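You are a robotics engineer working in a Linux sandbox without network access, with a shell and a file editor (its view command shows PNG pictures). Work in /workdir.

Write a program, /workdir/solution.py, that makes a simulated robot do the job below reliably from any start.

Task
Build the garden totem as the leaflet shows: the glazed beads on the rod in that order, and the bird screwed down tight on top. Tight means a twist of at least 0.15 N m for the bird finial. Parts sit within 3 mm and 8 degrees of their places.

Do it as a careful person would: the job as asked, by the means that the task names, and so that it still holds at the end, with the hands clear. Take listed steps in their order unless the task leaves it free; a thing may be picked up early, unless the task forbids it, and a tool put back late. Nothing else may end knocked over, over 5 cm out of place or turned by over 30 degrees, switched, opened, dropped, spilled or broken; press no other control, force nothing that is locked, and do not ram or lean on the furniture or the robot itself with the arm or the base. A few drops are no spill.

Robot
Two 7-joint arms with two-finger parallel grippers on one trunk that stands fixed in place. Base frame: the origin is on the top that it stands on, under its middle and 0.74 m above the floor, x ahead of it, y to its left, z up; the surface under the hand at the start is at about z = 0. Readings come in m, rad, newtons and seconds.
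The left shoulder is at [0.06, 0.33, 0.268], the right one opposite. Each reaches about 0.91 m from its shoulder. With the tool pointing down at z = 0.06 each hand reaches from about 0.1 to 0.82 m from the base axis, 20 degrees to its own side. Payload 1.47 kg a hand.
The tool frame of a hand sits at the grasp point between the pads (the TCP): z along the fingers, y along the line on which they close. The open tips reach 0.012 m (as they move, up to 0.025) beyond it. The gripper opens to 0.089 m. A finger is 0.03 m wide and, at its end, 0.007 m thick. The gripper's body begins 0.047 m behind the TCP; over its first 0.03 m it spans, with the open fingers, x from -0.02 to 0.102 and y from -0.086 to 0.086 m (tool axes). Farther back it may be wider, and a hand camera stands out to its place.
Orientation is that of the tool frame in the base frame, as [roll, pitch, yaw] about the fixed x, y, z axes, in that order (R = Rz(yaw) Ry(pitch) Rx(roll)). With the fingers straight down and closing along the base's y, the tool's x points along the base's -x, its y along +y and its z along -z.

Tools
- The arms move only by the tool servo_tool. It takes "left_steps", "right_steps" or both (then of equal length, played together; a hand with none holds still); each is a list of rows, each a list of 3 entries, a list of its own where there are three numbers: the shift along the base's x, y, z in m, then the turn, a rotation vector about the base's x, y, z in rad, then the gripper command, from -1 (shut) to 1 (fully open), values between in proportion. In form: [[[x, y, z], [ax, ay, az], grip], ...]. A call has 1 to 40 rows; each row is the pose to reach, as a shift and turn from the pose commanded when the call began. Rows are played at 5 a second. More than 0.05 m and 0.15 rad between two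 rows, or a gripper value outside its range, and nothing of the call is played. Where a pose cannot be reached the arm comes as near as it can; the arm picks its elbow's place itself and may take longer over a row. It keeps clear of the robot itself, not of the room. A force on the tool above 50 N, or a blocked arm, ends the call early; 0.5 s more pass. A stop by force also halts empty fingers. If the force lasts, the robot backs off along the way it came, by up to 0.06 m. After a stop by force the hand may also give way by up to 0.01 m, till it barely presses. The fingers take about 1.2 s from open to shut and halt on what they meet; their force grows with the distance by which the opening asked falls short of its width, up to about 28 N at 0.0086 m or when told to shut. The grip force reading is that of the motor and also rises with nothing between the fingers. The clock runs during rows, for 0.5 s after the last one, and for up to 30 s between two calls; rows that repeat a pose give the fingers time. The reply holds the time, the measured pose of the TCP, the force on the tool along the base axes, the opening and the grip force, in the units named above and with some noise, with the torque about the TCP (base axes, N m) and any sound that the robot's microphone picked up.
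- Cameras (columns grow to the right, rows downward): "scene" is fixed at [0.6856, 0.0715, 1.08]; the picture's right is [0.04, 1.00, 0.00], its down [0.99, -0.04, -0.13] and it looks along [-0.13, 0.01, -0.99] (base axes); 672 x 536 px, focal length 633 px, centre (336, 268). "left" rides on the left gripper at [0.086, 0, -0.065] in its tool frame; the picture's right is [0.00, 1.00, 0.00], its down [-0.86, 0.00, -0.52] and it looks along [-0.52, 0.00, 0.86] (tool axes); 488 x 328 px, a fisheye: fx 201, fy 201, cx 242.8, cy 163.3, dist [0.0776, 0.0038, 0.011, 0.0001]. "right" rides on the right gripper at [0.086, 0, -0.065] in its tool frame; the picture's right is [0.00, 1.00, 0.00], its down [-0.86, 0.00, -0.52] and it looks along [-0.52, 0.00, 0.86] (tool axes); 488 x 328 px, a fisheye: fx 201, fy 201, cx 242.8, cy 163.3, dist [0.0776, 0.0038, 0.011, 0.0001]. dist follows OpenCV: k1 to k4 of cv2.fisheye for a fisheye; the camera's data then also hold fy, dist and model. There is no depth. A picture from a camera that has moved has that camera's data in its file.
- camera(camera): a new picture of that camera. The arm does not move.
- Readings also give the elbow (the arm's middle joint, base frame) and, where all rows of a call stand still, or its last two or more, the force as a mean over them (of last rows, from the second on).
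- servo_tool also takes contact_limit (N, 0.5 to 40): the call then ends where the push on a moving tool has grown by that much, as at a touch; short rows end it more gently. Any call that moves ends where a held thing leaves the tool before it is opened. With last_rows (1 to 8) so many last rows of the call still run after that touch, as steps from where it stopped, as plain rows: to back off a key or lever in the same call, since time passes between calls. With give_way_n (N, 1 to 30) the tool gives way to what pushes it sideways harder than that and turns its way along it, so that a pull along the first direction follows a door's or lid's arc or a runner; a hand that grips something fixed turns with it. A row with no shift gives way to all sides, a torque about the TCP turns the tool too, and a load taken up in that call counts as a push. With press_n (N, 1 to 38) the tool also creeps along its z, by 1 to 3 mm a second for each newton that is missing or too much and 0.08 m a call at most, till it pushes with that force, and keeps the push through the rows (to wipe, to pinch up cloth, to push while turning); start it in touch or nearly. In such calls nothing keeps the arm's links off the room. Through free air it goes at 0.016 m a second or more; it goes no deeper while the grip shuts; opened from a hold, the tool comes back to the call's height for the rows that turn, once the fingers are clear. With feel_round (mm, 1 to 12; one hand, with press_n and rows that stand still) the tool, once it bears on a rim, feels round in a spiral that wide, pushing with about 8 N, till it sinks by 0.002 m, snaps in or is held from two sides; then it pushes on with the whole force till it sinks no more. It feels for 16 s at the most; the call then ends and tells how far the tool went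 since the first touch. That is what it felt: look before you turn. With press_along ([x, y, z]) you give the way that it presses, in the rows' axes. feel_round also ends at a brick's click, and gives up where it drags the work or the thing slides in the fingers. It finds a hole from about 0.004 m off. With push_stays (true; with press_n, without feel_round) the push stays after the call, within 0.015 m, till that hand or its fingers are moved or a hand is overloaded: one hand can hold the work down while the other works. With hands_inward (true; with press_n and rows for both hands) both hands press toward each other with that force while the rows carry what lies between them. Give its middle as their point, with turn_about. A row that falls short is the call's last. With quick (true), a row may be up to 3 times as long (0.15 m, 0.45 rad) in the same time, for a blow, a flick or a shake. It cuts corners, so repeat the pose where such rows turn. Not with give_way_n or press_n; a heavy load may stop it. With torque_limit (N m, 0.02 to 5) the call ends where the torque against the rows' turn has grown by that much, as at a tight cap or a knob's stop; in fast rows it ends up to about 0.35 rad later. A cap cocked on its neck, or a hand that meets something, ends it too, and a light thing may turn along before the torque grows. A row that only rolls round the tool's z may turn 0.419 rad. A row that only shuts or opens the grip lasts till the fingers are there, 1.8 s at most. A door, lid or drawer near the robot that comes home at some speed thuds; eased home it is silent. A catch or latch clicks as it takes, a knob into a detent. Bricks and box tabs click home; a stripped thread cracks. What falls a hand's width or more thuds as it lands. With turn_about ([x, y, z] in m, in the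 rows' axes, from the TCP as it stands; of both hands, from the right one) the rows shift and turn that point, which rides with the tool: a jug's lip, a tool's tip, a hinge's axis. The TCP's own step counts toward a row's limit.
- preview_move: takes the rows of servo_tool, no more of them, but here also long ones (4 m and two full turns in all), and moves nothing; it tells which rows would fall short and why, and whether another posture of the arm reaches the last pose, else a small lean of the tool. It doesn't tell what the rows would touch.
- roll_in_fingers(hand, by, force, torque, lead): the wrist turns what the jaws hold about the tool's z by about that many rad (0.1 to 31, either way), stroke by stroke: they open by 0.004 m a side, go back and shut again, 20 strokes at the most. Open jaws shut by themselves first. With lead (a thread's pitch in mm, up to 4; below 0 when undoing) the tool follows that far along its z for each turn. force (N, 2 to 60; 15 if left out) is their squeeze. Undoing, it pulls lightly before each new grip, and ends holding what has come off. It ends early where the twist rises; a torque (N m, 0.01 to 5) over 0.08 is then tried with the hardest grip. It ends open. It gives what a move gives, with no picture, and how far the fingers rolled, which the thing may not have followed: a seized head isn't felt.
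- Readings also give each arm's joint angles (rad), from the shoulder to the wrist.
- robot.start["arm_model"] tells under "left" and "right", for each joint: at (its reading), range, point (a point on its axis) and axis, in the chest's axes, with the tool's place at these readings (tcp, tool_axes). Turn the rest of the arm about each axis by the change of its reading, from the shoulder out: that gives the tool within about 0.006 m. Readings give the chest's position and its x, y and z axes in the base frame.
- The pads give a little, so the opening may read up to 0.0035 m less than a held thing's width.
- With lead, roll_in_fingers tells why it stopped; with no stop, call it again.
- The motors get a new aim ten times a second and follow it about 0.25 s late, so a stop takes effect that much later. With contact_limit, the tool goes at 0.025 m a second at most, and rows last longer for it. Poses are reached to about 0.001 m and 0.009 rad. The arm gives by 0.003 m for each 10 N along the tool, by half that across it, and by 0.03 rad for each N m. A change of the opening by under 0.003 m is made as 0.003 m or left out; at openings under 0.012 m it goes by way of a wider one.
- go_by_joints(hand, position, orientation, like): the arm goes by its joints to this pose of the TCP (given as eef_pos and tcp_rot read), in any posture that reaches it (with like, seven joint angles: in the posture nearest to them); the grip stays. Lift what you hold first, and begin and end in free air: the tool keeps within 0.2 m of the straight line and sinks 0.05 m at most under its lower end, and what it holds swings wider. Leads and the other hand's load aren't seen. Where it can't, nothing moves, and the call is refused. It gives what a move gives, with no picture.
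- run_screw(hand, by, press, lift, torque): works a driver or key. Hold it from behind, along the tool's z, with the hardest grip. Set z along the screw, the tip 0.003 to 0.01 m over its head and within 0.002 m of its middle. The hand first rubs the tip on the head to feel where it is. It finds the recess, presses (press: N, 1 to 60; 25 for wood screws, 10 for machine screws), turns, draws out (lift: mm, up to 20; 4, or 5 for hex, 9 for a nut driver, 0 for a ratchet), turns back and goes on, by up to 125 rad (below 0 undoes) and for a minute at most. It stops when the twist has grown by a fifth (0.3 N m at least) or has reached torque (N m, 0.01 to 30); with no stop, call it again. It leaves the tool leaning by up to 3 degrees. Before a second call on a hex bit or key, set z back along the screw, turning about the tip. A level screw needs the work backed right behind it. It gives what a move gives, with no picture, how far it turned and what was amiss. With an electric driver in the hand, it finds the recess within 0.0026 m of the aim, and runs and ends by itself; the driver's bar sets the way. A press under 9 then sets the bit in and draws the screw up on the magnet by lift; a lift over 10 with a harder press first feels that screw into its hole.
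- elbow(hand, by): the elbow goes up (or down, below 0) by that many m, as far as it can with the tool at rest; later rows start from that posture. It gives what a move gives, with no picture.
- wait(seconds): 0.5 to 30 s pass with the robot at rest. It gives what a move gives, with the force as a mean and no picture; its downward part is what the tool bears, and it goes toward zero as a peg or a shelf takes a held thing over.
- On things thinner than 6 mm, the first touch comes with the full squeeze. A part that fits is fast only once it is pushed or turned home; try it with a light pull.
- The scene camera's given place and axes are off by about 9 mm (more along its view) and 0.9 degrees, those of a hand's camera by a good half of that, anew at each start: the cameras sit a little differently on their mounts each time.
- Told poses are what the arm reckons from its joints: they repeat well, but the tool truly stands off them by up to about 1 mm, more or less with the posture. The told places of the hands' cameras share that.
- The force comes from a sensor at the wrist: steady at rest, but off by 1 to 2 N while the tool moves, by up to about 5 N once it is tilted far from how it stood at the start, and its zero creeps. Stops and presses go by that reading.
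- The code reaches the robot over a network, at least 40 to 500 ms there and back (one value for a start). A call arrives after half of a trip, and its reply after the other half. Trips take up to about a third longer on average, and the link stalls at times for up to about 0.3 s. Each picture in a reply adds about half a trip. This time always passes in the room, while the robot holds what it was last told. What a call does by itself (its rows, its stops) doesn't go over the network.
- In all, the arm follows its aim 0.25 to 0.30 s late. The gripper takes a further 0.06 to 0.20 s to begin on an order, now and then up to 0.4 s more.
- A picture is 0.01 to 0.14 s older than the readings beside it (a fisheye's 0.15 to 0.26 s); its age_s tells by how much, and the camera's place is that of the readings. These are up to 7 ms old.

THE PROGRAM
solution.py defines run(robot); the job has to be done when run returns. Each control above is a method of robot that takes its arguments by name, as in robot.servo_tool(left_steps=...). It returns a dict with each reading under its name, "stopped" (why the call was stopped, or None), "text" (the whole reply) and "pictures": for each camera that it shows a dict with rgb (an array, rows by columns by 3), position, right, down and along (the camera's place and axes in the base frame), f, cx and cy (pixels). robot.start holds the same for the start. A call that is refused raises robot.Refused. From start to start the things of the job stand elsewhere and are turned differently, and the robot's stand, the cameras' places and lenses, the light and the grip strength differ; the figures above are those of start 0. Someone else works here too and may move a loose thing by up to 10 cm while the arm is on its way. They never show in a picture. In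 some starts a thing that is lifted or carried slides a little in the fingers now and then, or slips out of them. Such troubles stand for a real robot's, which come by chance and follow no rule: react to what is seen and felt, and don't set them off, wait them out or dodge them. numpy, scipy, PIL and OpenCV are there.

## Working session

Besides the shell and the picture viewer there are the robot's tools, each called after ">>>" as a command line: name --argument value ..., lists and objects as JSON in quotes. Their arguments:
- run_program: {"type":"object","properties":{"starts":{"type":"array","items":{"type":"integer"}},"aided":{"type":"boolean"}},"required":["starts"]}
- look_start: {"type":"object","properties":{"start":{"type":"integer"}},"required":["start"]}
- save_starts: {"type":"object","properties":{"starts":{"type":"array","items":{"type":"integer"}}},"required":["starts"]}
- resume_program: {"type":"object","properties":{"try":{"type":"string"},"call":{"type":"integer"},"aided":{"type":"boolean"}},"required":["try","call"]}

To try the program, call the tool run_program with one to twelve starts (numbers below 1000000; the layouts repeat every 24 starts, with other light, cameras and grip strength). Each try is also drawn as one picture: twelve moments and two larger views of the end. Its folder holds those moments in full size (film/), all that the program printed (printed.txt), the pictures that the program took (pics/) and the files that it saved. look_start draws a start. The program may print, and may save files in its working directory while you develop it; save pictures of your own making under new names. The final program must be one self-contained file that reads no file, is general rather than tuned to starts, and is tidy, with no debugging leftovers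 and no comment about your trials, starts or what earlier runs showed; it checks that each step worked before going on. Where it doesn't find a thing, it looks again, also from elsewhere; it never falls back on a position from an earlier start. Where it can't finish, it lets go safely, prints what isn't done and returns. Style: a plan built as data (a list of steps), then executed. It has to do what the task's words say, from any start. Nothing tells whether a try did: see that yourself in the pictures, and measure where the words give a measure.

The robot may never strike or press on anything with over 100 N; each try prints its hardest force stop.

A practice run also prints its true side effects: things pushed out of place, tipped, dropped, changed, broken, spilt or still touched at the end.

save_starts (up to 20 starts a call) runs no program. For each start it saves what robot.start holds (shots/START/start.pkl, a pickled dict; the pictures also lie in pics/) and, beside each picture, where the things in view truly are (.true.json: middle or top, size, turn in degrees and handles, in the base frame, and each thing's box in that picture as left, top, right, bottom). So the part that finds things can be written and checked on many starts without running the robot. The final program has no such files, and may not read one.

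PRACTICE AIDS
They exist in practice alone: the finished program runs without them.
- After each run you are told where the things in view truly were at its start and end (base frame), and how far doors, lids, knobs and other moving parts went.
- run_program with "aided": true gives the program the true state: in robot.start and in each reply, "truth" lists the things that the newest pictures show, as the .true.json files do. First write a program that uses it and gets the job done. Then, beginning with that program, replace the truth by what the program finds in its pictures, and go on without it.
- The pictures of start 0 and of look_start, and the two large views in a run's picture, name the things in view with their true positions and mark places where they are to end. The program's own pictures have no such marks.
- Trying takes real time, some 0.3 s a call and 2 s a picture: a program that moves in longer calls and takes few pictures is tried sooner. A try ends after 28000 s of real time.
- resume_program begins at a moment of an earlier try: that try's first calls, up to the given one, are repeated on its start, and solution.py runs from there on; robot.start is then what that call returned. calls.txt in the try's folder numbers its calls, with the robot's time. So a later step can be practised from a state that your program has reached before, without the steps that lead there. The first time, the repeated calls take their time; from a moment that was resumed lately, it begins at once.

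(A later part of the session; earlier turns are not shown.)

View /workdir/view/a.png

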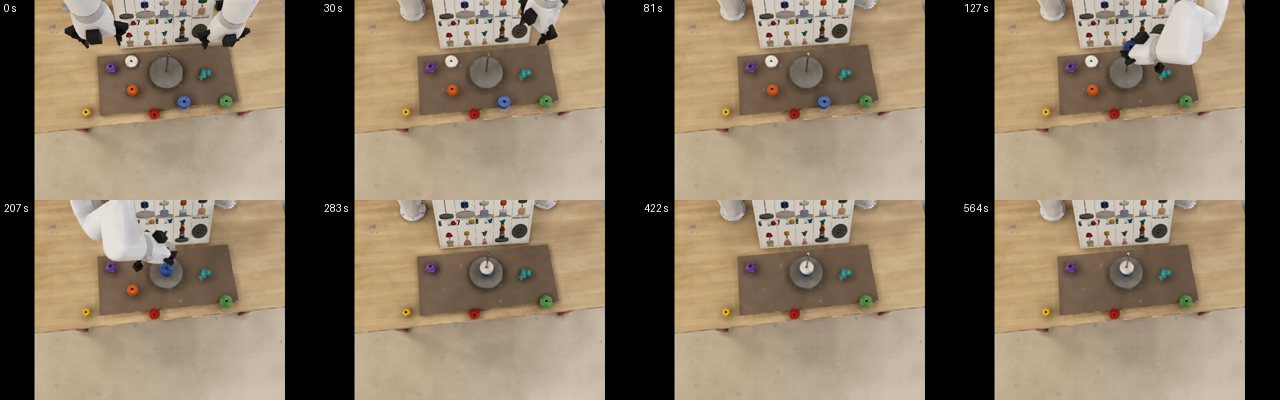

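>>> run_program --starts '[264,265,266,267,268,269,270,271,272,273,274,275]'

```text
start 264: the program ran to its end; ended at 863 s after 418 calls; force stops 0; side effects: none; picture: runs/046_start264/film.png
truly, at the start (base frame, m): ribbed drum bead middle [0.613, 0.242, 0.026], turned -73.0 degrees; disc bead middle [0.532, -0.253, 0.02], turned -142.0 degrees; ball bead middle [0.28, -0.08, 0.023], turned -84.0 degrees; fluted bead middle [0.492, 0.288, 0.021], turned 75.0 degrees; cone bead middle [0.61, 0.093, 0.024], turned -113.0 degrees; barrel bead middle [0.404, -0.075, 0.025], turned 92.0 degrees; bird finial middle [0.391, 0.366, 0.015], turned 44.0 degrees; lozenge bead middle [0.385, -0.205, 0.029], turned 90.0 degrees; totem foot middle [0.435, 0.04, 0.12], turned 90.0 degrees; totem ware board middle [0.455, 0.04, 0.006], turned 90.0 degrees; garden totem leaflet middle [0.165, 0.035, 0.133], turned 91.0 degrees
truly, at the end (base frame, m): ribbed drum bead middle [0.434, 0.04, 0.063], turned 137.0 degrees; disc bead middle [0.435, 0.039, 0.09], turned -157.0 degrees; ball bead middle [0.434, 0.04, 0.118], turned -173.0 degrees; fluted bead middle [0.435, 0.039, 0.147], turned 135.0 degrees; cone bead middle [0.435, 0.039, 0.172], turned 151.0 degrees; barrel bead middle [0.434, 0.04, 0.202], turned 106.0 degrees; bird finial middle [0.435, 0.04, 0.242], turned 100.0 degrees
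The totem is built and the bird is tight.

start 265: the program ran to its end; ended at 865 s after 408 calls; force stops 0; side effects: none; picture: runs/046_start265/film.png
truly, at the start (base frame, m): ribbed drum bead middle [0.413, 0.119, 0.031], turned 1.0 degrees; disc bead middle [0.473, -0.263, 0.02], turned -179.0 degrees; ball bead middle [0.572, -0.274, 0.032], turned 88.0 degrees; fluted bead middle [0.516, 0.31, 0.017], turned -151.0 degrees; cone bead middle [0.517, 0.174, 0.029], turned -89.0 degrees; barrel bead middle [0.501, 0.104, 0.025], turned -41.0 degrees; bird finial middle [0.407, 0.252, 0.026], turned -137.0 degrees; garden totem leaflet middle [0.174, -0.04, 0.133], turned 86.0 degrees; lozenge bead middle [0.385, -0.255, 0.029], turned 90.0 degrees; totem foot middle [0.435, -0.01, 0.12], turned 90.0 degrees; totem ware board middle [0.455, -0.01, 0.006], turned 90.0 degrees
truly, at the end (base frame, m): ribbed drum bead middle [0.435, -0.01, 0.063], turned 1.0 degrees; disc bead middle [0.436, -0.01, 0.09], turned 165.0 degrees; ball bead middle [0.435, -0.01, 0.118], turned 72.0 degrees; fluted bead middle [0.436, -0.009, 0.147], turned 115.0 degrees; cone bead middle [0.436, -0.01, 0.172], turned -90.0 degrees; barrel bead middle [0.436, -0.01, 0.202], turned -71.0 degrees; bird finial middle [0.436, -0.01, 0.242], turned 130.0 degrees
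The totem is built and the bird is tight.

start 266: the program ran to its end; ended at 716 s after 386 calls; force stops 0; side effects: none; picture: runs/046_start266/film.png
truly, at the start (base frame, m): ribbed drum bead middle [0.485, 0.332, 0.031], turned 82.0 degrees; disc bead middle [0.67, 0.359, 0.016], turned 79.0 degrees; ball bead middle [0.719, 0.247, 0.032], turned 160.0 degrees; fluted bead middle [0.372, 0.22, 0.021], turned -106.0 degrees; cone bead middle [0.572, 0.316, 0.029], turned 148.0 degrees; barrel bead middle [0.895, 0.284, 0.013], turned -115.0 degrees; bird finial middle [0.212, 0.172, 0.014], turned 12.0 degrees; garden totem leaflet middle [0.567, -0.101, 0.133], turned -171.0 degrees; totem foot middle [0.56, 0.185, 0.12], turned 180.0 degrees; totem ware board middle [0.56, 0.205, 0.006], turned 180.0 degrees; lozenge bead middle [0.805, 0.135, 0.029], turned 180.0 degrees
truly, at the end (base frame, m): ribbed drum bead middle [0.56, 0.185, 0.063], turned -57.0 degrees; disc bead middle [0.56, 0.186, 0.09], turned 79.0 degrees; ball bead middle [0.559, 0.186, 0.118], turned 158.0 degrees; fluted bead middle [0.559, 0.186, 0.147], turned -165.0 degrees; cone bead middle [0.56, 0.186, 0.172], turned 147.0 degrees; barrel bead middle [0.56, 0.186, 0.202], turned -69.0 degrees; bird finial middle [0.56, 0.185, 0.242], turned -137.0 degrees; garden totem leaflet middle [0.567, -0.101, 0.133], turned -171.0 degrees
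The totem is built and the bird is tight.

start 267: the program ran to its end; ended at 829 s after 433 calls; force stops 0; side effects: none; picture: runs/046_start267/film.png
truly, at the start (base frame, m): ribbed drum bead middle [0.426, 0.362, 0.026], turned -92.0 degrees; disc bead middle [0.842, 0.341, 0.02], turned 107.0 degrees; ball bead middle [0.62, 0.07, 0.032], turned -81.0 degrees; fluted bead middle [0.574, 0.351, 0.019], turned -117.0 degrees; cone bead middle [0.437, 0.146, 0.029], turned 162.0 degrees; barrel bead middle [0.684, 0.223, 0.025], turned -160.0 degrees; bird finial middle [0.319, 0.201, 0.026], turned -130.0 degrees; garden totem leaflet middle [0.591, -0.125, 0.133], turned -177.0 degrees; totem foot middle [0.56, 0.185, 0.12], turned -180.0 degrees; totem ware board middle [0.56, 0.205, 0.006], turned -180.0 degrees; lozenge bead middle [0.805, 0.135, 0.029], turned -180.0 degrees
truly, at the end (base frame, m): ribbed drum bead middle [0.561, 0.186, 0.063], turned -127.0 degrees; disc bead middle [0.561, 0.185, 0.09], turned 163.0 degrees; ball bead middle [0.56, 0.185, 0.118], turned -51.0 degrees; fluted bead middle [0.561, 0.185, 0.147], turned -162.0 degrees; cone bead middle [0.56, 0.185, 0.172], turned 177.0 degrees; barrel bead middle [0.56, 0.185, 0.202], turned -159.0 degrees; bird finial middle [0.56, 0.185, 0.242], turned 45.0 degrees; garden totem leaflet middle [0.591, -0.125, 0.133], turned -177.0 degrees
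The totem is built and the bird is tight.

start 268: the program ran to its end; ended at 806 s after 396 calls; force stops 0; side effects: none; picture: runs/046_start268/film.png
truly, at the start (base frame, m): ribbed drum bead middle [0.574, 0.005, 0.031], turned -110.0 degrees; disc bead middle [0.537, -0.328, 0.018], turned -131.0 degrees; ball bead middle [0.62, -0.144, 0.02], turned -62.0 degrees; fluted bead middle [0.397, 0.149, 0.021], turned 107.0 degrees; cone bead middle [0.414, 0.33, 0.017], turned -139.0 degrees; barrel bead middle [0.477, -0.131, 0.025], turned 144.0 degrees; bird finial middle [0.334, 0.276, 0.026], turned -76.0 degrees; totem foot middle [0.435, -0.01, 0.12], turned 90.0 degrees; garden totem leaflet middle [0.168, -0.045, 0.133], turned 89.0 degrees; lozenge bead middle [0.385, -0.255, 0.029], turned 90.0 degrees; totem ware board middle [0.455, -0.01, 0.006], turned 90.0 degrees
truly, at the end (base frame, m): ribbed drum bead middle [0.435, -0.011, 0.063], turned -110.0 degrees; disc bead middle [0.434, -0.009, 0.09], turned 133.0 degrees; ball bead middle [0.435, -0.009, 0.118], turned -57.0 degrees; fluted bead middle [0.434, -0.01, 0.147], turned -179.0 degrees; cone bead middle [0.434, -0.01, 0.172], turned 168.0 degrees; barrel bead middle [0.434, -0.011, 0.202], turned 133.0 degrees; bird finial middle [0.435, -0.01, 0.242], turned 66.0 degrees
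Trouble in the step 'put the cone bead on the rod': neither hand can get at the cone
The totem is built and the bird is tight.

start 269: the program ran to its end; ended at 841 s after 431 calls; force stops 0; side effects: none; picture: runs/046_start269/film.png
truly, at the start (base frame, m): ribbed drum bead middle [0.5, 0.068, 0.031], turned 127.0 degrees; disc bead middle [0.584, -0.282, 0.02], turned 110.0 degrees; ball bead middle [0.499, -0.302, 0.032], turned 2.0 degrees; fluted bead middle [0.473, 0.184, 0.021], turned -21.0 degrees; cone bead middle [0.583, -0.125, 0.029], turned -8.0 degrees; barrel bead middle [0.572, -0.403, 0.025], turned -125.0 degrees; bird finial middle [0.349, 0.073, 0.026], turned 47.0 degrees; lozenge bead middle [0.385, -0.355, 0.029], turned 90.0 degrees; totem foot middle [0.435, -0.11, 0.12], turned 90.0 degrees; garden totem leaflet middle [0.176, -0.009, 0.133], turned 92.0 degrees; totem ware board middle [0.455, -0.11, 0.006], turned 90.0 degrees
truly, at the end (base frame, m): ribbed drum bead middle [0.435, -0.11, 0.063], turned 115.0 degrees; disc bead middle [0.435, -0.111, 0.09], turned 125.0 degrees; ball bead middle [0.436, -0.11, 0.118], turned -44.0 degrees; fluted bead middle [0.435, -0.11, 0.147], turned -142.0 degrees; cone bead middle [0.435, -0.111, 0.172], turned 6.0 degrees; barrel bead middle [0.435, -0.111, 0.202], turned -53.0 degrees; bird finial middle [0.435, -0.11, 0.242], turned 86.0 degrees
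Trouble in the step 'put the drum bead on the rod': the left hand was stopped in row 4 (left hand): the force on the tool changed by as much as was asked; the commanded pose now lies on the row's line, as far along as the tool got
The totem is built and the bird is tight.

start 270: the program ran to its end; ended at 1389 s after 849 calls; force stops 0; side effects: none; picture: runs/046_start270/film.png
truly, at the start (base frame, m): ribbed drum bead middle [0.501, 0.149, 0.031], turned 128.0 degrees; disc bead middle [0.594, -0.239, 0.02], turned 162.0 degrees; ball bead middle [0.472, -0.162, 0.032], turned 138.0 degrees; fluted bead middle [0.589, 0.068, 0.021], turned -81.0 degrees; cone bead middle [0.56, -0.09, 0.029], turned 93.0 degrees; barrel bead middle [0.565, -0.378, 0.013], turned -5.0 degrees; bird finial middle [0.285, 0.263, 0.014], turned 18.0 degrees; lozenge bead middle [0.385, -0.255, 0.029], turned 90.0 degrees; totem foot middle [0.435, -0.01, 0.12], turned 90.0 degrees; totem ware board middle [0.455, -0.01, 0.006], turned 90.0 degrees; garden totem leaflet middle [0.173, -0.004, 0.133], turned 87.0 degrees
truly, at the end (base frame, m): ribbed drum bead middle [0.435, -0.011, 0.063], turned 104.0 degrees; disc bead middle [0.475, -0.056, 0.048], turned -171.0 degrees; ball bead middle [0.42, -0.17, 0.032], turned 139.0 degrees; fluted bead middle [0.589, 0.068, 0.021], turned -81.0 degrees; cone bead middle [0.56, -0.09, 0.029], turned 93.0 degrees; barrel bead middle [0.565, -0.378, 0.013], turned -5.0 degrees; bird finial middle [0.285, 0.263, 0.014], turned 18.0 degrees
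Trouble in the step 'put the disc bead on the rod': the right arm was stopped (right hand): the held thing left the tool; the commanded pose is now the measured one
Trouble in the step 'put the disc bead on the rod': the disc is nowhere to be seen
Trouble in the step 'put the disc bead on the rod': the disc is nowhere to be seen
Trouble in the step 'put the disc bead on the rod': the disc is nowhere to be seen
Trouble in the step 'put the disc bead on the rod': the disc is nowhere to be seen
Trouble in the step 'put the disc bead on the rod': the disc is nowhere to be seen
Trouble in the step 'put the disc bead on the rod': the disc is nowhere to be seen
Trouble in the step 'put the disc bead on the rod': the disc is nowhere to be seen
Trouble in the step 'put the disc bead on the rod': the disc is nowhere to be seen
Trouble in the step 'put the disc bead on the rod': the disc is nowhere to be seen
Not done: put the disc bead on the rod
Not done: put the ball bead on the rod
Not done: put the fluted bead on the rod
Not done: put the cone bead on the rod
Not done: put the barrel bead on the rod
Not done: screw the bird down tight

start 271: the program ran to its end; ended at 860 s after 442 calls; force stops 0; side effects: none; picture: runs/046_start271/film.png
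truly, at the start (base frame, m): ribbed drum bead middle [0.613, 0.267, 0.026], turned -57.0 degrees; disc bead middle [0.585, -0.085, 0.02], turned -114.0 degrees; ball bead middle [0.331, -0.029, 0.032], turned 102.0 degrees; fluted bead middle [0.55, 0.061, 0.021], turned 92.0 degrees; cone bead middle [0.58, 0.385, 0.029], turned -87.0 degrees; barrel bead middle [0.524, -0.249, 0.017], turned 166.0 degrees; bird finial middle [0.393, 0.384, 0.026], turned 174.0 degrees; totem foot middle [0.435, 0.09, 0.12], turned 90.0 degrees; garden totem leaflet middle [0.187, 0.012, 0.133], turned 89.0 degrees; totem ware board middle [0.455, 0.09, 0.006], turned 90.0 degrees; lozenge bead middle [0.385, -0.155, 0.029], turned 90.0 degrees
truly, at the end (base frame, m): ribbed drum bead middle [0.436, 0.09, 0.063], turned 167.0 degrees; disc bead middle [0.435, 0.091, 0.09], turned -115.0 degrees; ball bead middle [0.435, 0.091, 0.118], turned 43.0 degrees; fluted bead middle [0.436, 0.09, 0.147], turned 92.0 degrees; cone bead middle [0.435, 0.091, 0.172], turned -118.0 degrees; barrel bead middle [0.436, 0.091, 0.202], turned 122.0 degrees; bird finial middle [0.435, 0.091, 0.242], turned -35.0 degrees
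The totem is built and the bird is tight.

start 272: the program ran to its end; ended at 764 s after 411 calls; force stops 0; side effects: none; picture: runs/046_start272/film.png
truly, at the start (base frame, m): ribbed drum bead middle [0.773, -0.218, 0.025], turned -167.0 degrees; disc bead middle [0.324, -0.341, 0.02], turned -168.0 degrees; ball bead middle [0.544, -0.317, 0.032], turned 135.0 degrees; fluted bead middle [0.688, -0.32, 0.021], turned 135.0 degrees; cone bead middle [0.645, -0.14, 0.029], turned -168.0 degrees; barrel bead middle [0.183, -0.309, 0.025], turned 83.0 degrees; bird finial middle [0.761, -0.135, 0.02], turned -32.0 degrees; garden totem leaflet middle [0.459, 0.124, 0.133], turned -2.0 degrees; totem foot middle [0.44, -0.185, 0.12], turned 0.0 degrees; totem ware board middle [0.44, -0.205, 0.006], turned 0.0 degrees; lozenge bead middle [0.195, -0.135, 0.029], turned 0.0 degrees
truly, at the end (base frame, m): ribbed drum bead middle [0.441, -0.185, 0.063], turned 151.0 degrees; disc bead middle [0.441, -0.185, 0.09], turned -169.0 degrees; ball bead middle [0.441, -0.185, 0.118], turned 105.0 degrees; fluted bead middle [0.441, -0.185, 0.147], turned 150.0 degrees; cone bead middle [0.441, -0.185, 0.172], turned 176.0 degrees; barrel bead middle [0.44, -0.186, 0.202], turned 127.0 degrees; bird finial middle [0.44, -0.185, 0.242], turned 71.0 degrees; garden totem leaflet middle [0.459, 0.124, 0.133], turned -2.0 degrees
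The totem is built and the bird is tight.

start 273: the program ran to its end; ended at 830 s after 409 calls; force stops 0; side effects: none; picture: runs/046_start273/film.png
truly, at the start (base frame, m): ribbed drum bead middle [0.338, 0.343, 0.031], turned 130.0 degrees; disc bead middle [0.692, 0.358, 0.016], turned 90.0 degrees; ball bead middle [0.693, 0.213, 0.032], turned -130.0 degrees; fluted bead middle [0.284, 0.249, 0.021], turned 123.0 degrees; cone bead middle [0.458, 0.331, 0.029], turned -165.0 degrees; barrel bead middle [0.559, 0.341, 0.025], turned 153.0 degrees; bird finial middle [0.402, 0.167, 0.026], turned 35.0 degrees; garden totem leaflet middle [0.597, -0.114, 0.133], turned 177.0 degrees; totem foot middle [0.56, 0.185, 0.12], turned 180.0 degrees; totem ware board middle [0.56, 0.205, 0.006], turned 180.0 degrees
truly, at the end (base frame, m): ribbed drum bead middle [0.56, 0.185, 0.063], turned -93.0 degrees; disc bead middle [0.56, 0.185, 0.09], turned 97.0 degrees; ball bead middle [0.559, 0.186, 0.118], turned -134.0 degrees; fluted bead middle [0.561, 0.186, 0.147], turned -147.0 degrees; cone bead middle [0.56, 0.185, 0.172], turned -121.0 degrees; barrel bead middle [0.561, 0.186, 0.202], turned -163.0 degrees; bird finial middle [0.56, 0.185, 0.242], turned 40.0 degrees; garden totem leaflet middle [0.597, -0.114, 0.133], turned 177.0 degrees
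The totem is built and the bird is tight.

start 274: the program ran to its end; ended at 948 s after 449 calls; force stops 0; side effects: none; picture: runs/046_start274/film.png
truly, at the start (base frame, m): ribbed drum bead middle [0.574, 0.129, 0.031], turned 36.0 degrees; disc bead middle [0.465, -0.045, 0.02], turned 164.0 degrees; ball bead middle [0.619, -0.031, 0.022], turned 175.0 degrees; fluted bead middle [0.47, 0.327, 0.021], turned -142.0 degrees; cone bead middle [0.4, 0.25, 0.029], turned 90.0 degrees; barrel bead middle [0.575, 0.239, 0.025], turned -131.0 degrees; bird finial middle [0.3, 0.314, 0.016], turned 77.0 degrees; lozenge bead middle [0.385, -0.155, 0.029], turned 90.0 degrees; totem foot middle [0.435, 0.09, 0.12], turned 90.0 degrees; garden totem leaflet middle [0.169, 0.025, 0.133], turned 92.0 degrees
truly, at the end (base frame, m): ribbed drum bead middle [0.435, 0.09, 0.063], turned 36.0 degrees; disc bead middle [0.435, 0.09, 0.09], turned 149.0 degrees; ball bead middle [0.434, 0.09, 0.118], turned -140.0 degrees; fluted bead middle [0.435, 0.09, 0.147], turned -129.0 degrees; cone bead middle [0.434, 0.089, 0.172], turned 105.0 degrees; barrel bead middle [0.434, 0.089, 0.202], turned -117.0 degrees; bird finial middle [0.434, 0.09, 0.242], turned 25.0 degrees
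The totem is built and the bird is tight.

start 275: the program ran to its end; ended at 819 s after 408 calls; force stops 0; side effects: none; picture: runs/046_start275/film.png
truly, at the start (base frame, m): ribbed drum bead middle [0.615, 0.367, 0.026], turned -36.0 degrees; disc bead middle [0.494, -0.2, 0.02], turned -175.0 degrees; ball bead middle [0.593, -0.154, 0.032], turned 84.0 degrees; fluted bead middle [0.484, 0.392, 0.021], turned -108.0 degrees; cone bead middle [0.611, 0.181, 0.024], turned 111.0 degrees; barrel bead middle [0.472, -0.113, 0.025], turned -140.0 degrees; bird finial middle [0.581, 0.065, 0.026], turned -31.0 degrees; lozenge bead middle [0.385, -0.155, 0.029], turned 90.0 degrees; garden totem leaflet middle [0.185, 0.015, 0.133], turned 87.0 degrees; totem foot middle [0.435, 0.09, 0.12], turned 90.0 degrees; totem ware board middle [0.455, 0.09, 0.006], turned 90.0 degrees
truly, at the end (base frame, m): ribbed drum bead middle [0.436, 0.091, 0.063], turned -28.0 degrees; disc bead middle [0.435, 0.089, 0.09], turned -174.0 degrees; ball bead middle [0.436, 0.09, 0.118], turned 84.0 degrees; fluted bead middle [0.436, 0.089, 0.147], turned -153.0 degrees; cone bead middle [0.436, 0.09, 0.172], turned 37.0 degrees; barrel bead middle [0.436, 0.09, 0.202], turned -66.0 degrees; bird finial middle [0.435, 0.09, 0.242], turned -52.0 degrees
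The totem is built and the bird is tight.
```

```bash
cd /workdir && cmp solution.py dev/final_v4.py && echo same && wc -l solution.py && python3 -m py_compile solution.py && echo compiles && grep -n -i -E "open\(|pickle|np\.load|imread|imwrite|truth|start ?[0-9]|trial|debug|TODO" solution.py | head -20; ls runs | tail -26
```

```text
same
1925 solution.py
compiles
1606:TRIALS = np.array([(0, 0), (3, 0), (-3, 0), (0, 2.5), (0, -2.5), (6, 0), (-6, 0),
1750:        for along, aside in TRIALS:
044_start244
044_start251
045_start252
045_start253
045_start254
045_start255
045_start256
045_start257
045_start258
045_start259
045_start260
045_start261
045_start262
045_start263
046_start264
046_start265
046_start266
046_start267
046_start268
046_start269
046_start270
046_start271
046_start272
046_start273
046_start274
046_start275
```

```bash
cd /workdir && for d in runs/046_start*; do echo "== $d"; tail -n 3 $d/printed.txt; done; sed -n 1,60p solution.py
```

```text
== runs/046_start264
The totem is built and the bird is tight.
== runs/046_start265
The totem is built and the bird is tight.
== runs/046_start266
The totem is built and the bird is tight.
== runs/046_start267
The totem is built and the bird is tight.
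== runs/046_start268
Trouble in the step 'put the cone bead on the rod': neither hand can get at the cone
The totem is built and the bird is tight.
== runs/046_start269
Trouble in the step 'put the drum bead on the rod': the left hand was stopped in row 4 (left hand): the force on the tool changed by as much as was asked; the commanded pose now lies on the row's line, as far along as the tool got
The totem is built and the bird is tight.
== runs/046_start270
Not done: put the cone bead on the rod
Not done: put the barrel bead on the rod
Not done: screw the bird down tight
== runs/046_start271
The totem is built and the bird is tight.
== runs/046_start272
The totem is built and the bird is tight.
== runs/046_start273
The totem is built and the bird is tight.
== runs/046_start274
The totem is built and the bird is tight.
== runs/046_start275
The totem is built and the bird is tight.
"""Builds the garden totem: six glazed beads on the rod in the leaflet's order, and the bird screwed down on top.

The things are found by their colours and placed by fitting their outlines to pictures from the hand cameras, which are
first calibrated on the totem's foot. Every move is checked against a model of the room. The hole of each part is found
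by feel. The plan is a list of steps (see build_plan); each step checks its result and is tried again if need be.
"""
from contextlib import suppress

import cv2
import numpy as np
from scipy.ndimage import map_coordinates
from scipy.sparse.csgraph import dijkstra
from scipy.spatial.transform import Rotation

UP = np.array([0.0, 0.0, 1.0])
MM = 0.001


class Trouble(Exception):
    """An attempt did not work; the step may be tried again."""


class OutOfReach(Trouble):
    """An arm has no posture or no clear way for what is asked; nothing has moved."""


# ---------------------------------------------------------------- geometry

def unit(v):
    v = np.asarray(v, float)
    return v / np.maximum(np.linalg.norm(v, axis=-1, keepdims=True), 1e-12)


def turn(vector):
    return Rotation.from_rotvec(vector).as_matrix()


def turn_vector(matrix):
    return Rotation.from_matrix(matrix).as_rotvec()


def roll_pitch_yaw(R):
    yaw = np.arctan2(R[1, 0], R[0, 0])
    rest = turn(-yaw * UP) @ R
    return np.array([np.arctan2(-rest[1, 2], rest[1, 1]), np.arctan2(-rest[2, 0], rest[0, 0]), yaw])


def angle_between(a, b):
    return float(np.arccos(np.clip(unit(a) @ unit(b), -1, 1)))


def swing(a, b):
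    """The shortest turn that takes direction a to direction b."""
    axis = np.cross(a, b)
    if np.linalg.norm(axis) < 1e-9:
        axis = np.cross(a, [0.36, 0.48, 0.8])
    return turn(unit(axis) * angle_between(a, b))


def grid(xs, ys, zs):
```

```bash
cd /workdir && grep -n "way_from_edge" solution.py && awk '/^def way_from_edge|    def way_from_edge/{f=1} f{print NR": "$0; n++} n>75{exit}' solution.py
```

```text
1452:def way_from_edge(arm, grasp):
1644:        if way := way_from_edge(arm, grasp):
1452: def way_from_edge(arm, grasp):
1453:     """For a part gripped near the bench's edge, poses that bring it in low over a free stretch of the board."""
1454:     room, name, part, shape = arm.room, arm.load, grasp.part, SHAPES[arm.load]
1455:     if room.edge_gap(part.p) > EDGE_ROOM:
1456:         return []
1457:     raised = grasp.tool.shifted((0.006 + max(BOARD[2] + shape.depth(part.R) - part.p[2], 0)) * UP)
1458:     shifts = np.vstack([np.zeros(3)] + [length * CIRCLE for length in np.linspace(0.02, 0.1, 5)])
1459:     tracks = shifts[:, None] * np.linspace(0, 1, 7)[1:, None]
1460:     beside = np.minimum(room.parts_gap(part.p + tracks, name), room.totem_gap(part.p + tracks)) - shape.bound
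1461:     costs = (np.maximum(EDGE_ROOM - room.edge_gap(part.p + shifts), 0) + np.maximum(0.025 - beside[:, -1], 0)
1462:              + 0.3 * np.linalg.norm(shifts, axis=1))
1463:     costs[1:][beside[1:].min(1) < 0.008] = np.inf
1464:     for k in np.argsort(costs)[:(costs < costs[0]).sum()]:
1465:         p, R = tool_arrays([raised.shifted(by) for by in tracks[k]] + [grasp.way()[0].shifted(shifts[k])])
1466:         below, others = arm.hand_room(p, R, [grasp.width + 2 * SLACK], name)
1467:         if below.min() > 0.005 and others.min() > 0.012:
1468:             q, reached = arm.chain.follow(np.tile(arm.q, (len(p), 1)), p, R, 8)
1469:             if (reached & (arm.chain.spare(q) > 0.1) & (arm.link_room(q) > 0.5 * TRAVEL_ROOM)).all():
1470:                 return [raised, raised, raised.shifted(shifts[k])]
1471:     return []
1472: 
1473: 
1474: def passes_rod(arm, name, held, width):
1475:     """Whether a bead that is held like this can go down to its seat with the hand clear of the rod and the stack."""
1476:     room = arm.room
1477:     seat = room.seat(name)
1478:     tool = Pose(seat) @ held.inverse()
1479:     rod = tool.inward(seat + np.linspace(0, ROD_TOP - seat[2], 40)[:, None] * UP)
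1480:     hand = tool.outward(np.vstack([HAND_POINTS, finger_points(width), finger_points(width + 2 * SLACK)]))
1481:     return tool.axis[2] < 0.15 and palm_gap(rod).min() > ROD_RADIUS + 3 * MM and room.totem_gap(hand).min() > 0.7 * MM
1482: 
1483: 
1484: def over_rod(room, name, height=HOVER):
1485:     return room.foot.p + UP * (ROD_TOP + SHAPES[name].height / 2 + height)
1486: 
1487: 
1488: def rod_ways(arm, name, held, width):
1489:     """Ways onto the rod from all sides: a place to look from, over the rod, at the seat, and away; with costs."""
1490:     room, ways = arm.room, []
1491:     for heading in HEADINGS:
1492:         hover, seated = (Pose(p, turn(heading * UP)) @ held.inverse() for p in (over_rod(room, name), room.seat(name)))
1493:         back = 0.025 * UP - 0.08 * (hover.R @ GAZE) * [1, 1, 0]
1494:         ways.append([hover.shifted(back), hover, seated, seated.backed(0.08)])
1495:     beside = np.minimum(*(arm.hand_room(*tool_arrays([way[k] for way in ways]), [width + 2 * SLACK], name)[1]
1496:                           for k in (2, 3)))
1497:     return ways, np.where(beside > 0.005, 100 * np.maximum(0.03 - beside, 0), np.inf)
1498: 
1499: 
1500: def reaches_rod(arm):
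1501:     """Whether an arm can set the bird on the rod."""
1502:     ways, extra = rod_ways(arm, "bird", body_grasps(Pose([0, 0, 0]))[0].held, BODY_WIDTH)
1503:     return bool(np.isfinite(arm.best_postures(ways)[0] + extra).any())
1504: 
1505: 
1506: def threading_grasps(arm, name, pose):
1507:     """The grasps of a bead in which this arm can also put it on the rod."""
1508:     grasps, passing, costs = [], {}, {}
1509:     for grasp in waist_grasps(name, pose):
1510:         key = (grasp.family[1], *np.round(grasp.held.p, 3))
1511:         if key not in passing:
1512:             passing[key] = passes_rod(arm, name, grasp.held, grasp.width)
1513:         if passing[key]:
1514:             grasps.append(grasp)
1515:     grasps = clear_grasps(arm, name, grasps)
1516:     for grasp in grasps:
1517:         lean = grasp.family[1]
1518:         if lean not in costs:
1519:             ways, extra = rod_ways(arm, name, grasp.held, grasp.width)
1520:             costs[lean] = (arm.best_postures(ways)[0] + extra).min()
1521:         grasp.cost += 0.5 * costs[lean]
1522:     return grasps
1523: 
1524: 
1525: def useful_grasps(arm, name, pose):
1526:     """The grasps that lead on to the rod. For a lying bird they lead to the other hand first."""
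1527:     if name != "bird":
```

```bash
cd /workdir && sed -n 1835,1925p solution.py; echo ----; cat runs/046_start270/printed.txt; echo ----; cat runs/045_start256/printed.txt
```

```text
        for _ in range(20):
            arm.roll(0.05, GIVE * arm.side_push(idle), press_n=15, push_stays=True)
            twist = max(twist, (arm.wrench - idle)[1, 2])
            if twist > 2 * TIGHT:
                break
        arm.roll(0.0, press_n=2)
        arm.withdraw()
        if twist < 1.3 * TIGHT:
            raise Trouble(f"the bird takes a twist of only {twist:.2f} N m")

    # ---- the steps

    def thread(self, name):
        views = []
        if name not in self.room.stack:
            arm = self.fetch(name)
            self.lower(arm, self.set_on_rod(arm, 0.005))
            views = [arm.view()]
        self.confirm(name, views)

    def screw_on_bird(self):
        if "bird" in self.room.stack:
            arm = self.grip_on_rod(self.confirm("bird"))
        else:
            arm = self.fetch("bird")
            idle = self.set_on_rod(arm, 0.0032)
            for _ in range(2):
                arm.feel_down(arm.pose.p[2] - 0.003, idle, MM, 6)
            self.room.stack.append("bird")
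            arm.load, arm.width, arm.way_out = None, OPEN, [arm.pose.backed(0.075)]
        self.tighten(arm)
        if self.confirm("bird").p[2] > self.room.seat("bird")[2] + 0.003:
            raise Trouble("the bird sits too high")

    def clear_hands(self):
        for arm in self.arms:
            arm.park()

    def tidy(self):
        """Bring both hands into free air and empty them. A part that has fallen is sought under the hand."""
        for arm in self.arms:
            if arm.load:
                arm.rest(6)
            if arm.load and not arm.holds:
                below = (arm.pose @ arm.held).p * [1, 1, 0]
                self.room.loose[arm.load] = Pose(below + 0.027 * UP)
                if np.linalg.norm(below - self.room.foot.p) < 0.015:
                    self.room.stack.append(arm.load)
                arm.load = None
            arm.withdraw()
        for arm in self.arms:
            if arm.load:
                self.put_down(arm)


# ---------------------------------------------------------------- the plan

BEADS = ["drum", "disc", "ball", "fluted", "cone", "barrel"]        # as the leaflet shows them, from the foot up
ATTEMPTS = 10


def build_plan(job):
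    """The job as a list of steps: what each is for, its action and the action's arguments."""
    return ([("find the foot and the parts", job.scout.survey)]
            + [(f"put the {name} bead on the rod", job.thread, name) for name in BEADS]
            + [("screw the bird down tight", job.screw_on_bird), ("take the hands away", job.clear_hands)])


def carry_out(job, purpose, action, *arguments):
    """Try a step till it has worked; tells whether it has."""
    for _ in range(ATTEMPTS):
        try:
            job.tidy()
            action(*arguments)
            return True
        except (Trouble, job.robot.Refused) as trouble:
            print(f"Trouble in the step '{purpose}': {trouble}")
    return False


def run(robot):
    job = Job(robot)
    plan = build_plan(job)
    while plan and carry_out(job, *plan[0]):
        plan.pop(0)
    if plan and job.room.leaflet:
        carry_out(job, *plan[-1])
    for purpose, *_ in plan[:-1] or plan:
        print(f"Not done: {purpose}")
    if not plan:
        print("The totem is built and the bird is tight.")
----
Trouble in the step 'put the disc bead on the rod': the right arm was stopped (right hand): the held thing left the tool; the commanded pose is now the measured one
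Trouble in the step 'put the disc bead on the rod': the disc is nowhere to be seen
Trouble in the step 'put the disc bead on the rod': the disc is nowhere to be seen
Trouble in the step 'put the disc bead on the rod': the disc is nowhere to be seen
Trouble in the step 'put the disc bead on the rod': the disc is nowhere to be seen
Trouble in the step 'put the disc bead on the rod': the disc is nowhere to be seen
Trouble in the step 'put the disc bead on the rod': the disc is nowhere to be seen
Trouble in the step 'put the disc bead on the rod': the disc is nowhere to be seen
Trouble in the step 'put the disc bead on the rod': the disc is nowhere to be seen
Trouble in the step 'put the disc bead on the rod': the disc is nowhere to be seen
Not done: put the disc bead on the rod
Not done: put the ball bead on the rod
Not done: put the fluted bead on the rod
Not done: put the cone bead on the rod
Not done: put the barrel bead on the rod
Not done: screw the bird down tight
----
Trouble in the step 'put the ball bead on the rod': the ball has slipped out of the fingers
Trouble in the step 'put the ball bead on the rod': the ball is nowhere to be seen
Trouble in the step 'put the ball bead on the rod': the ball is nowhere to be seen
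Trouble in the step 'put the ball bead on the rod': the ball is nowhere to be seen
Trouble in the step 'put the ball bead on the rod': the ball is nowhere to be seen
Trouble in the step 'put the ball bead on the rod': the ball is nowhere to be seen
Trouble in the step 'put the ball bead on the rod': the ball is nowhere to be seen
Trouble in the step 'put the ball bead on the rod': the ball is nowhere to be seen
Trouble in the step 'put the ball bead on the rod': the ball is nowhere to be seen
Trouble in the step 'put the ball bead on the rod': the ball is nowhere to be seen
Not done: put the ball bead on the rod
Not done: put the fluted bead on the rod
Not done: put the cone bead on the rod
Not done: put the barrel bead on the rod
Not done: screw the bird down tight
```

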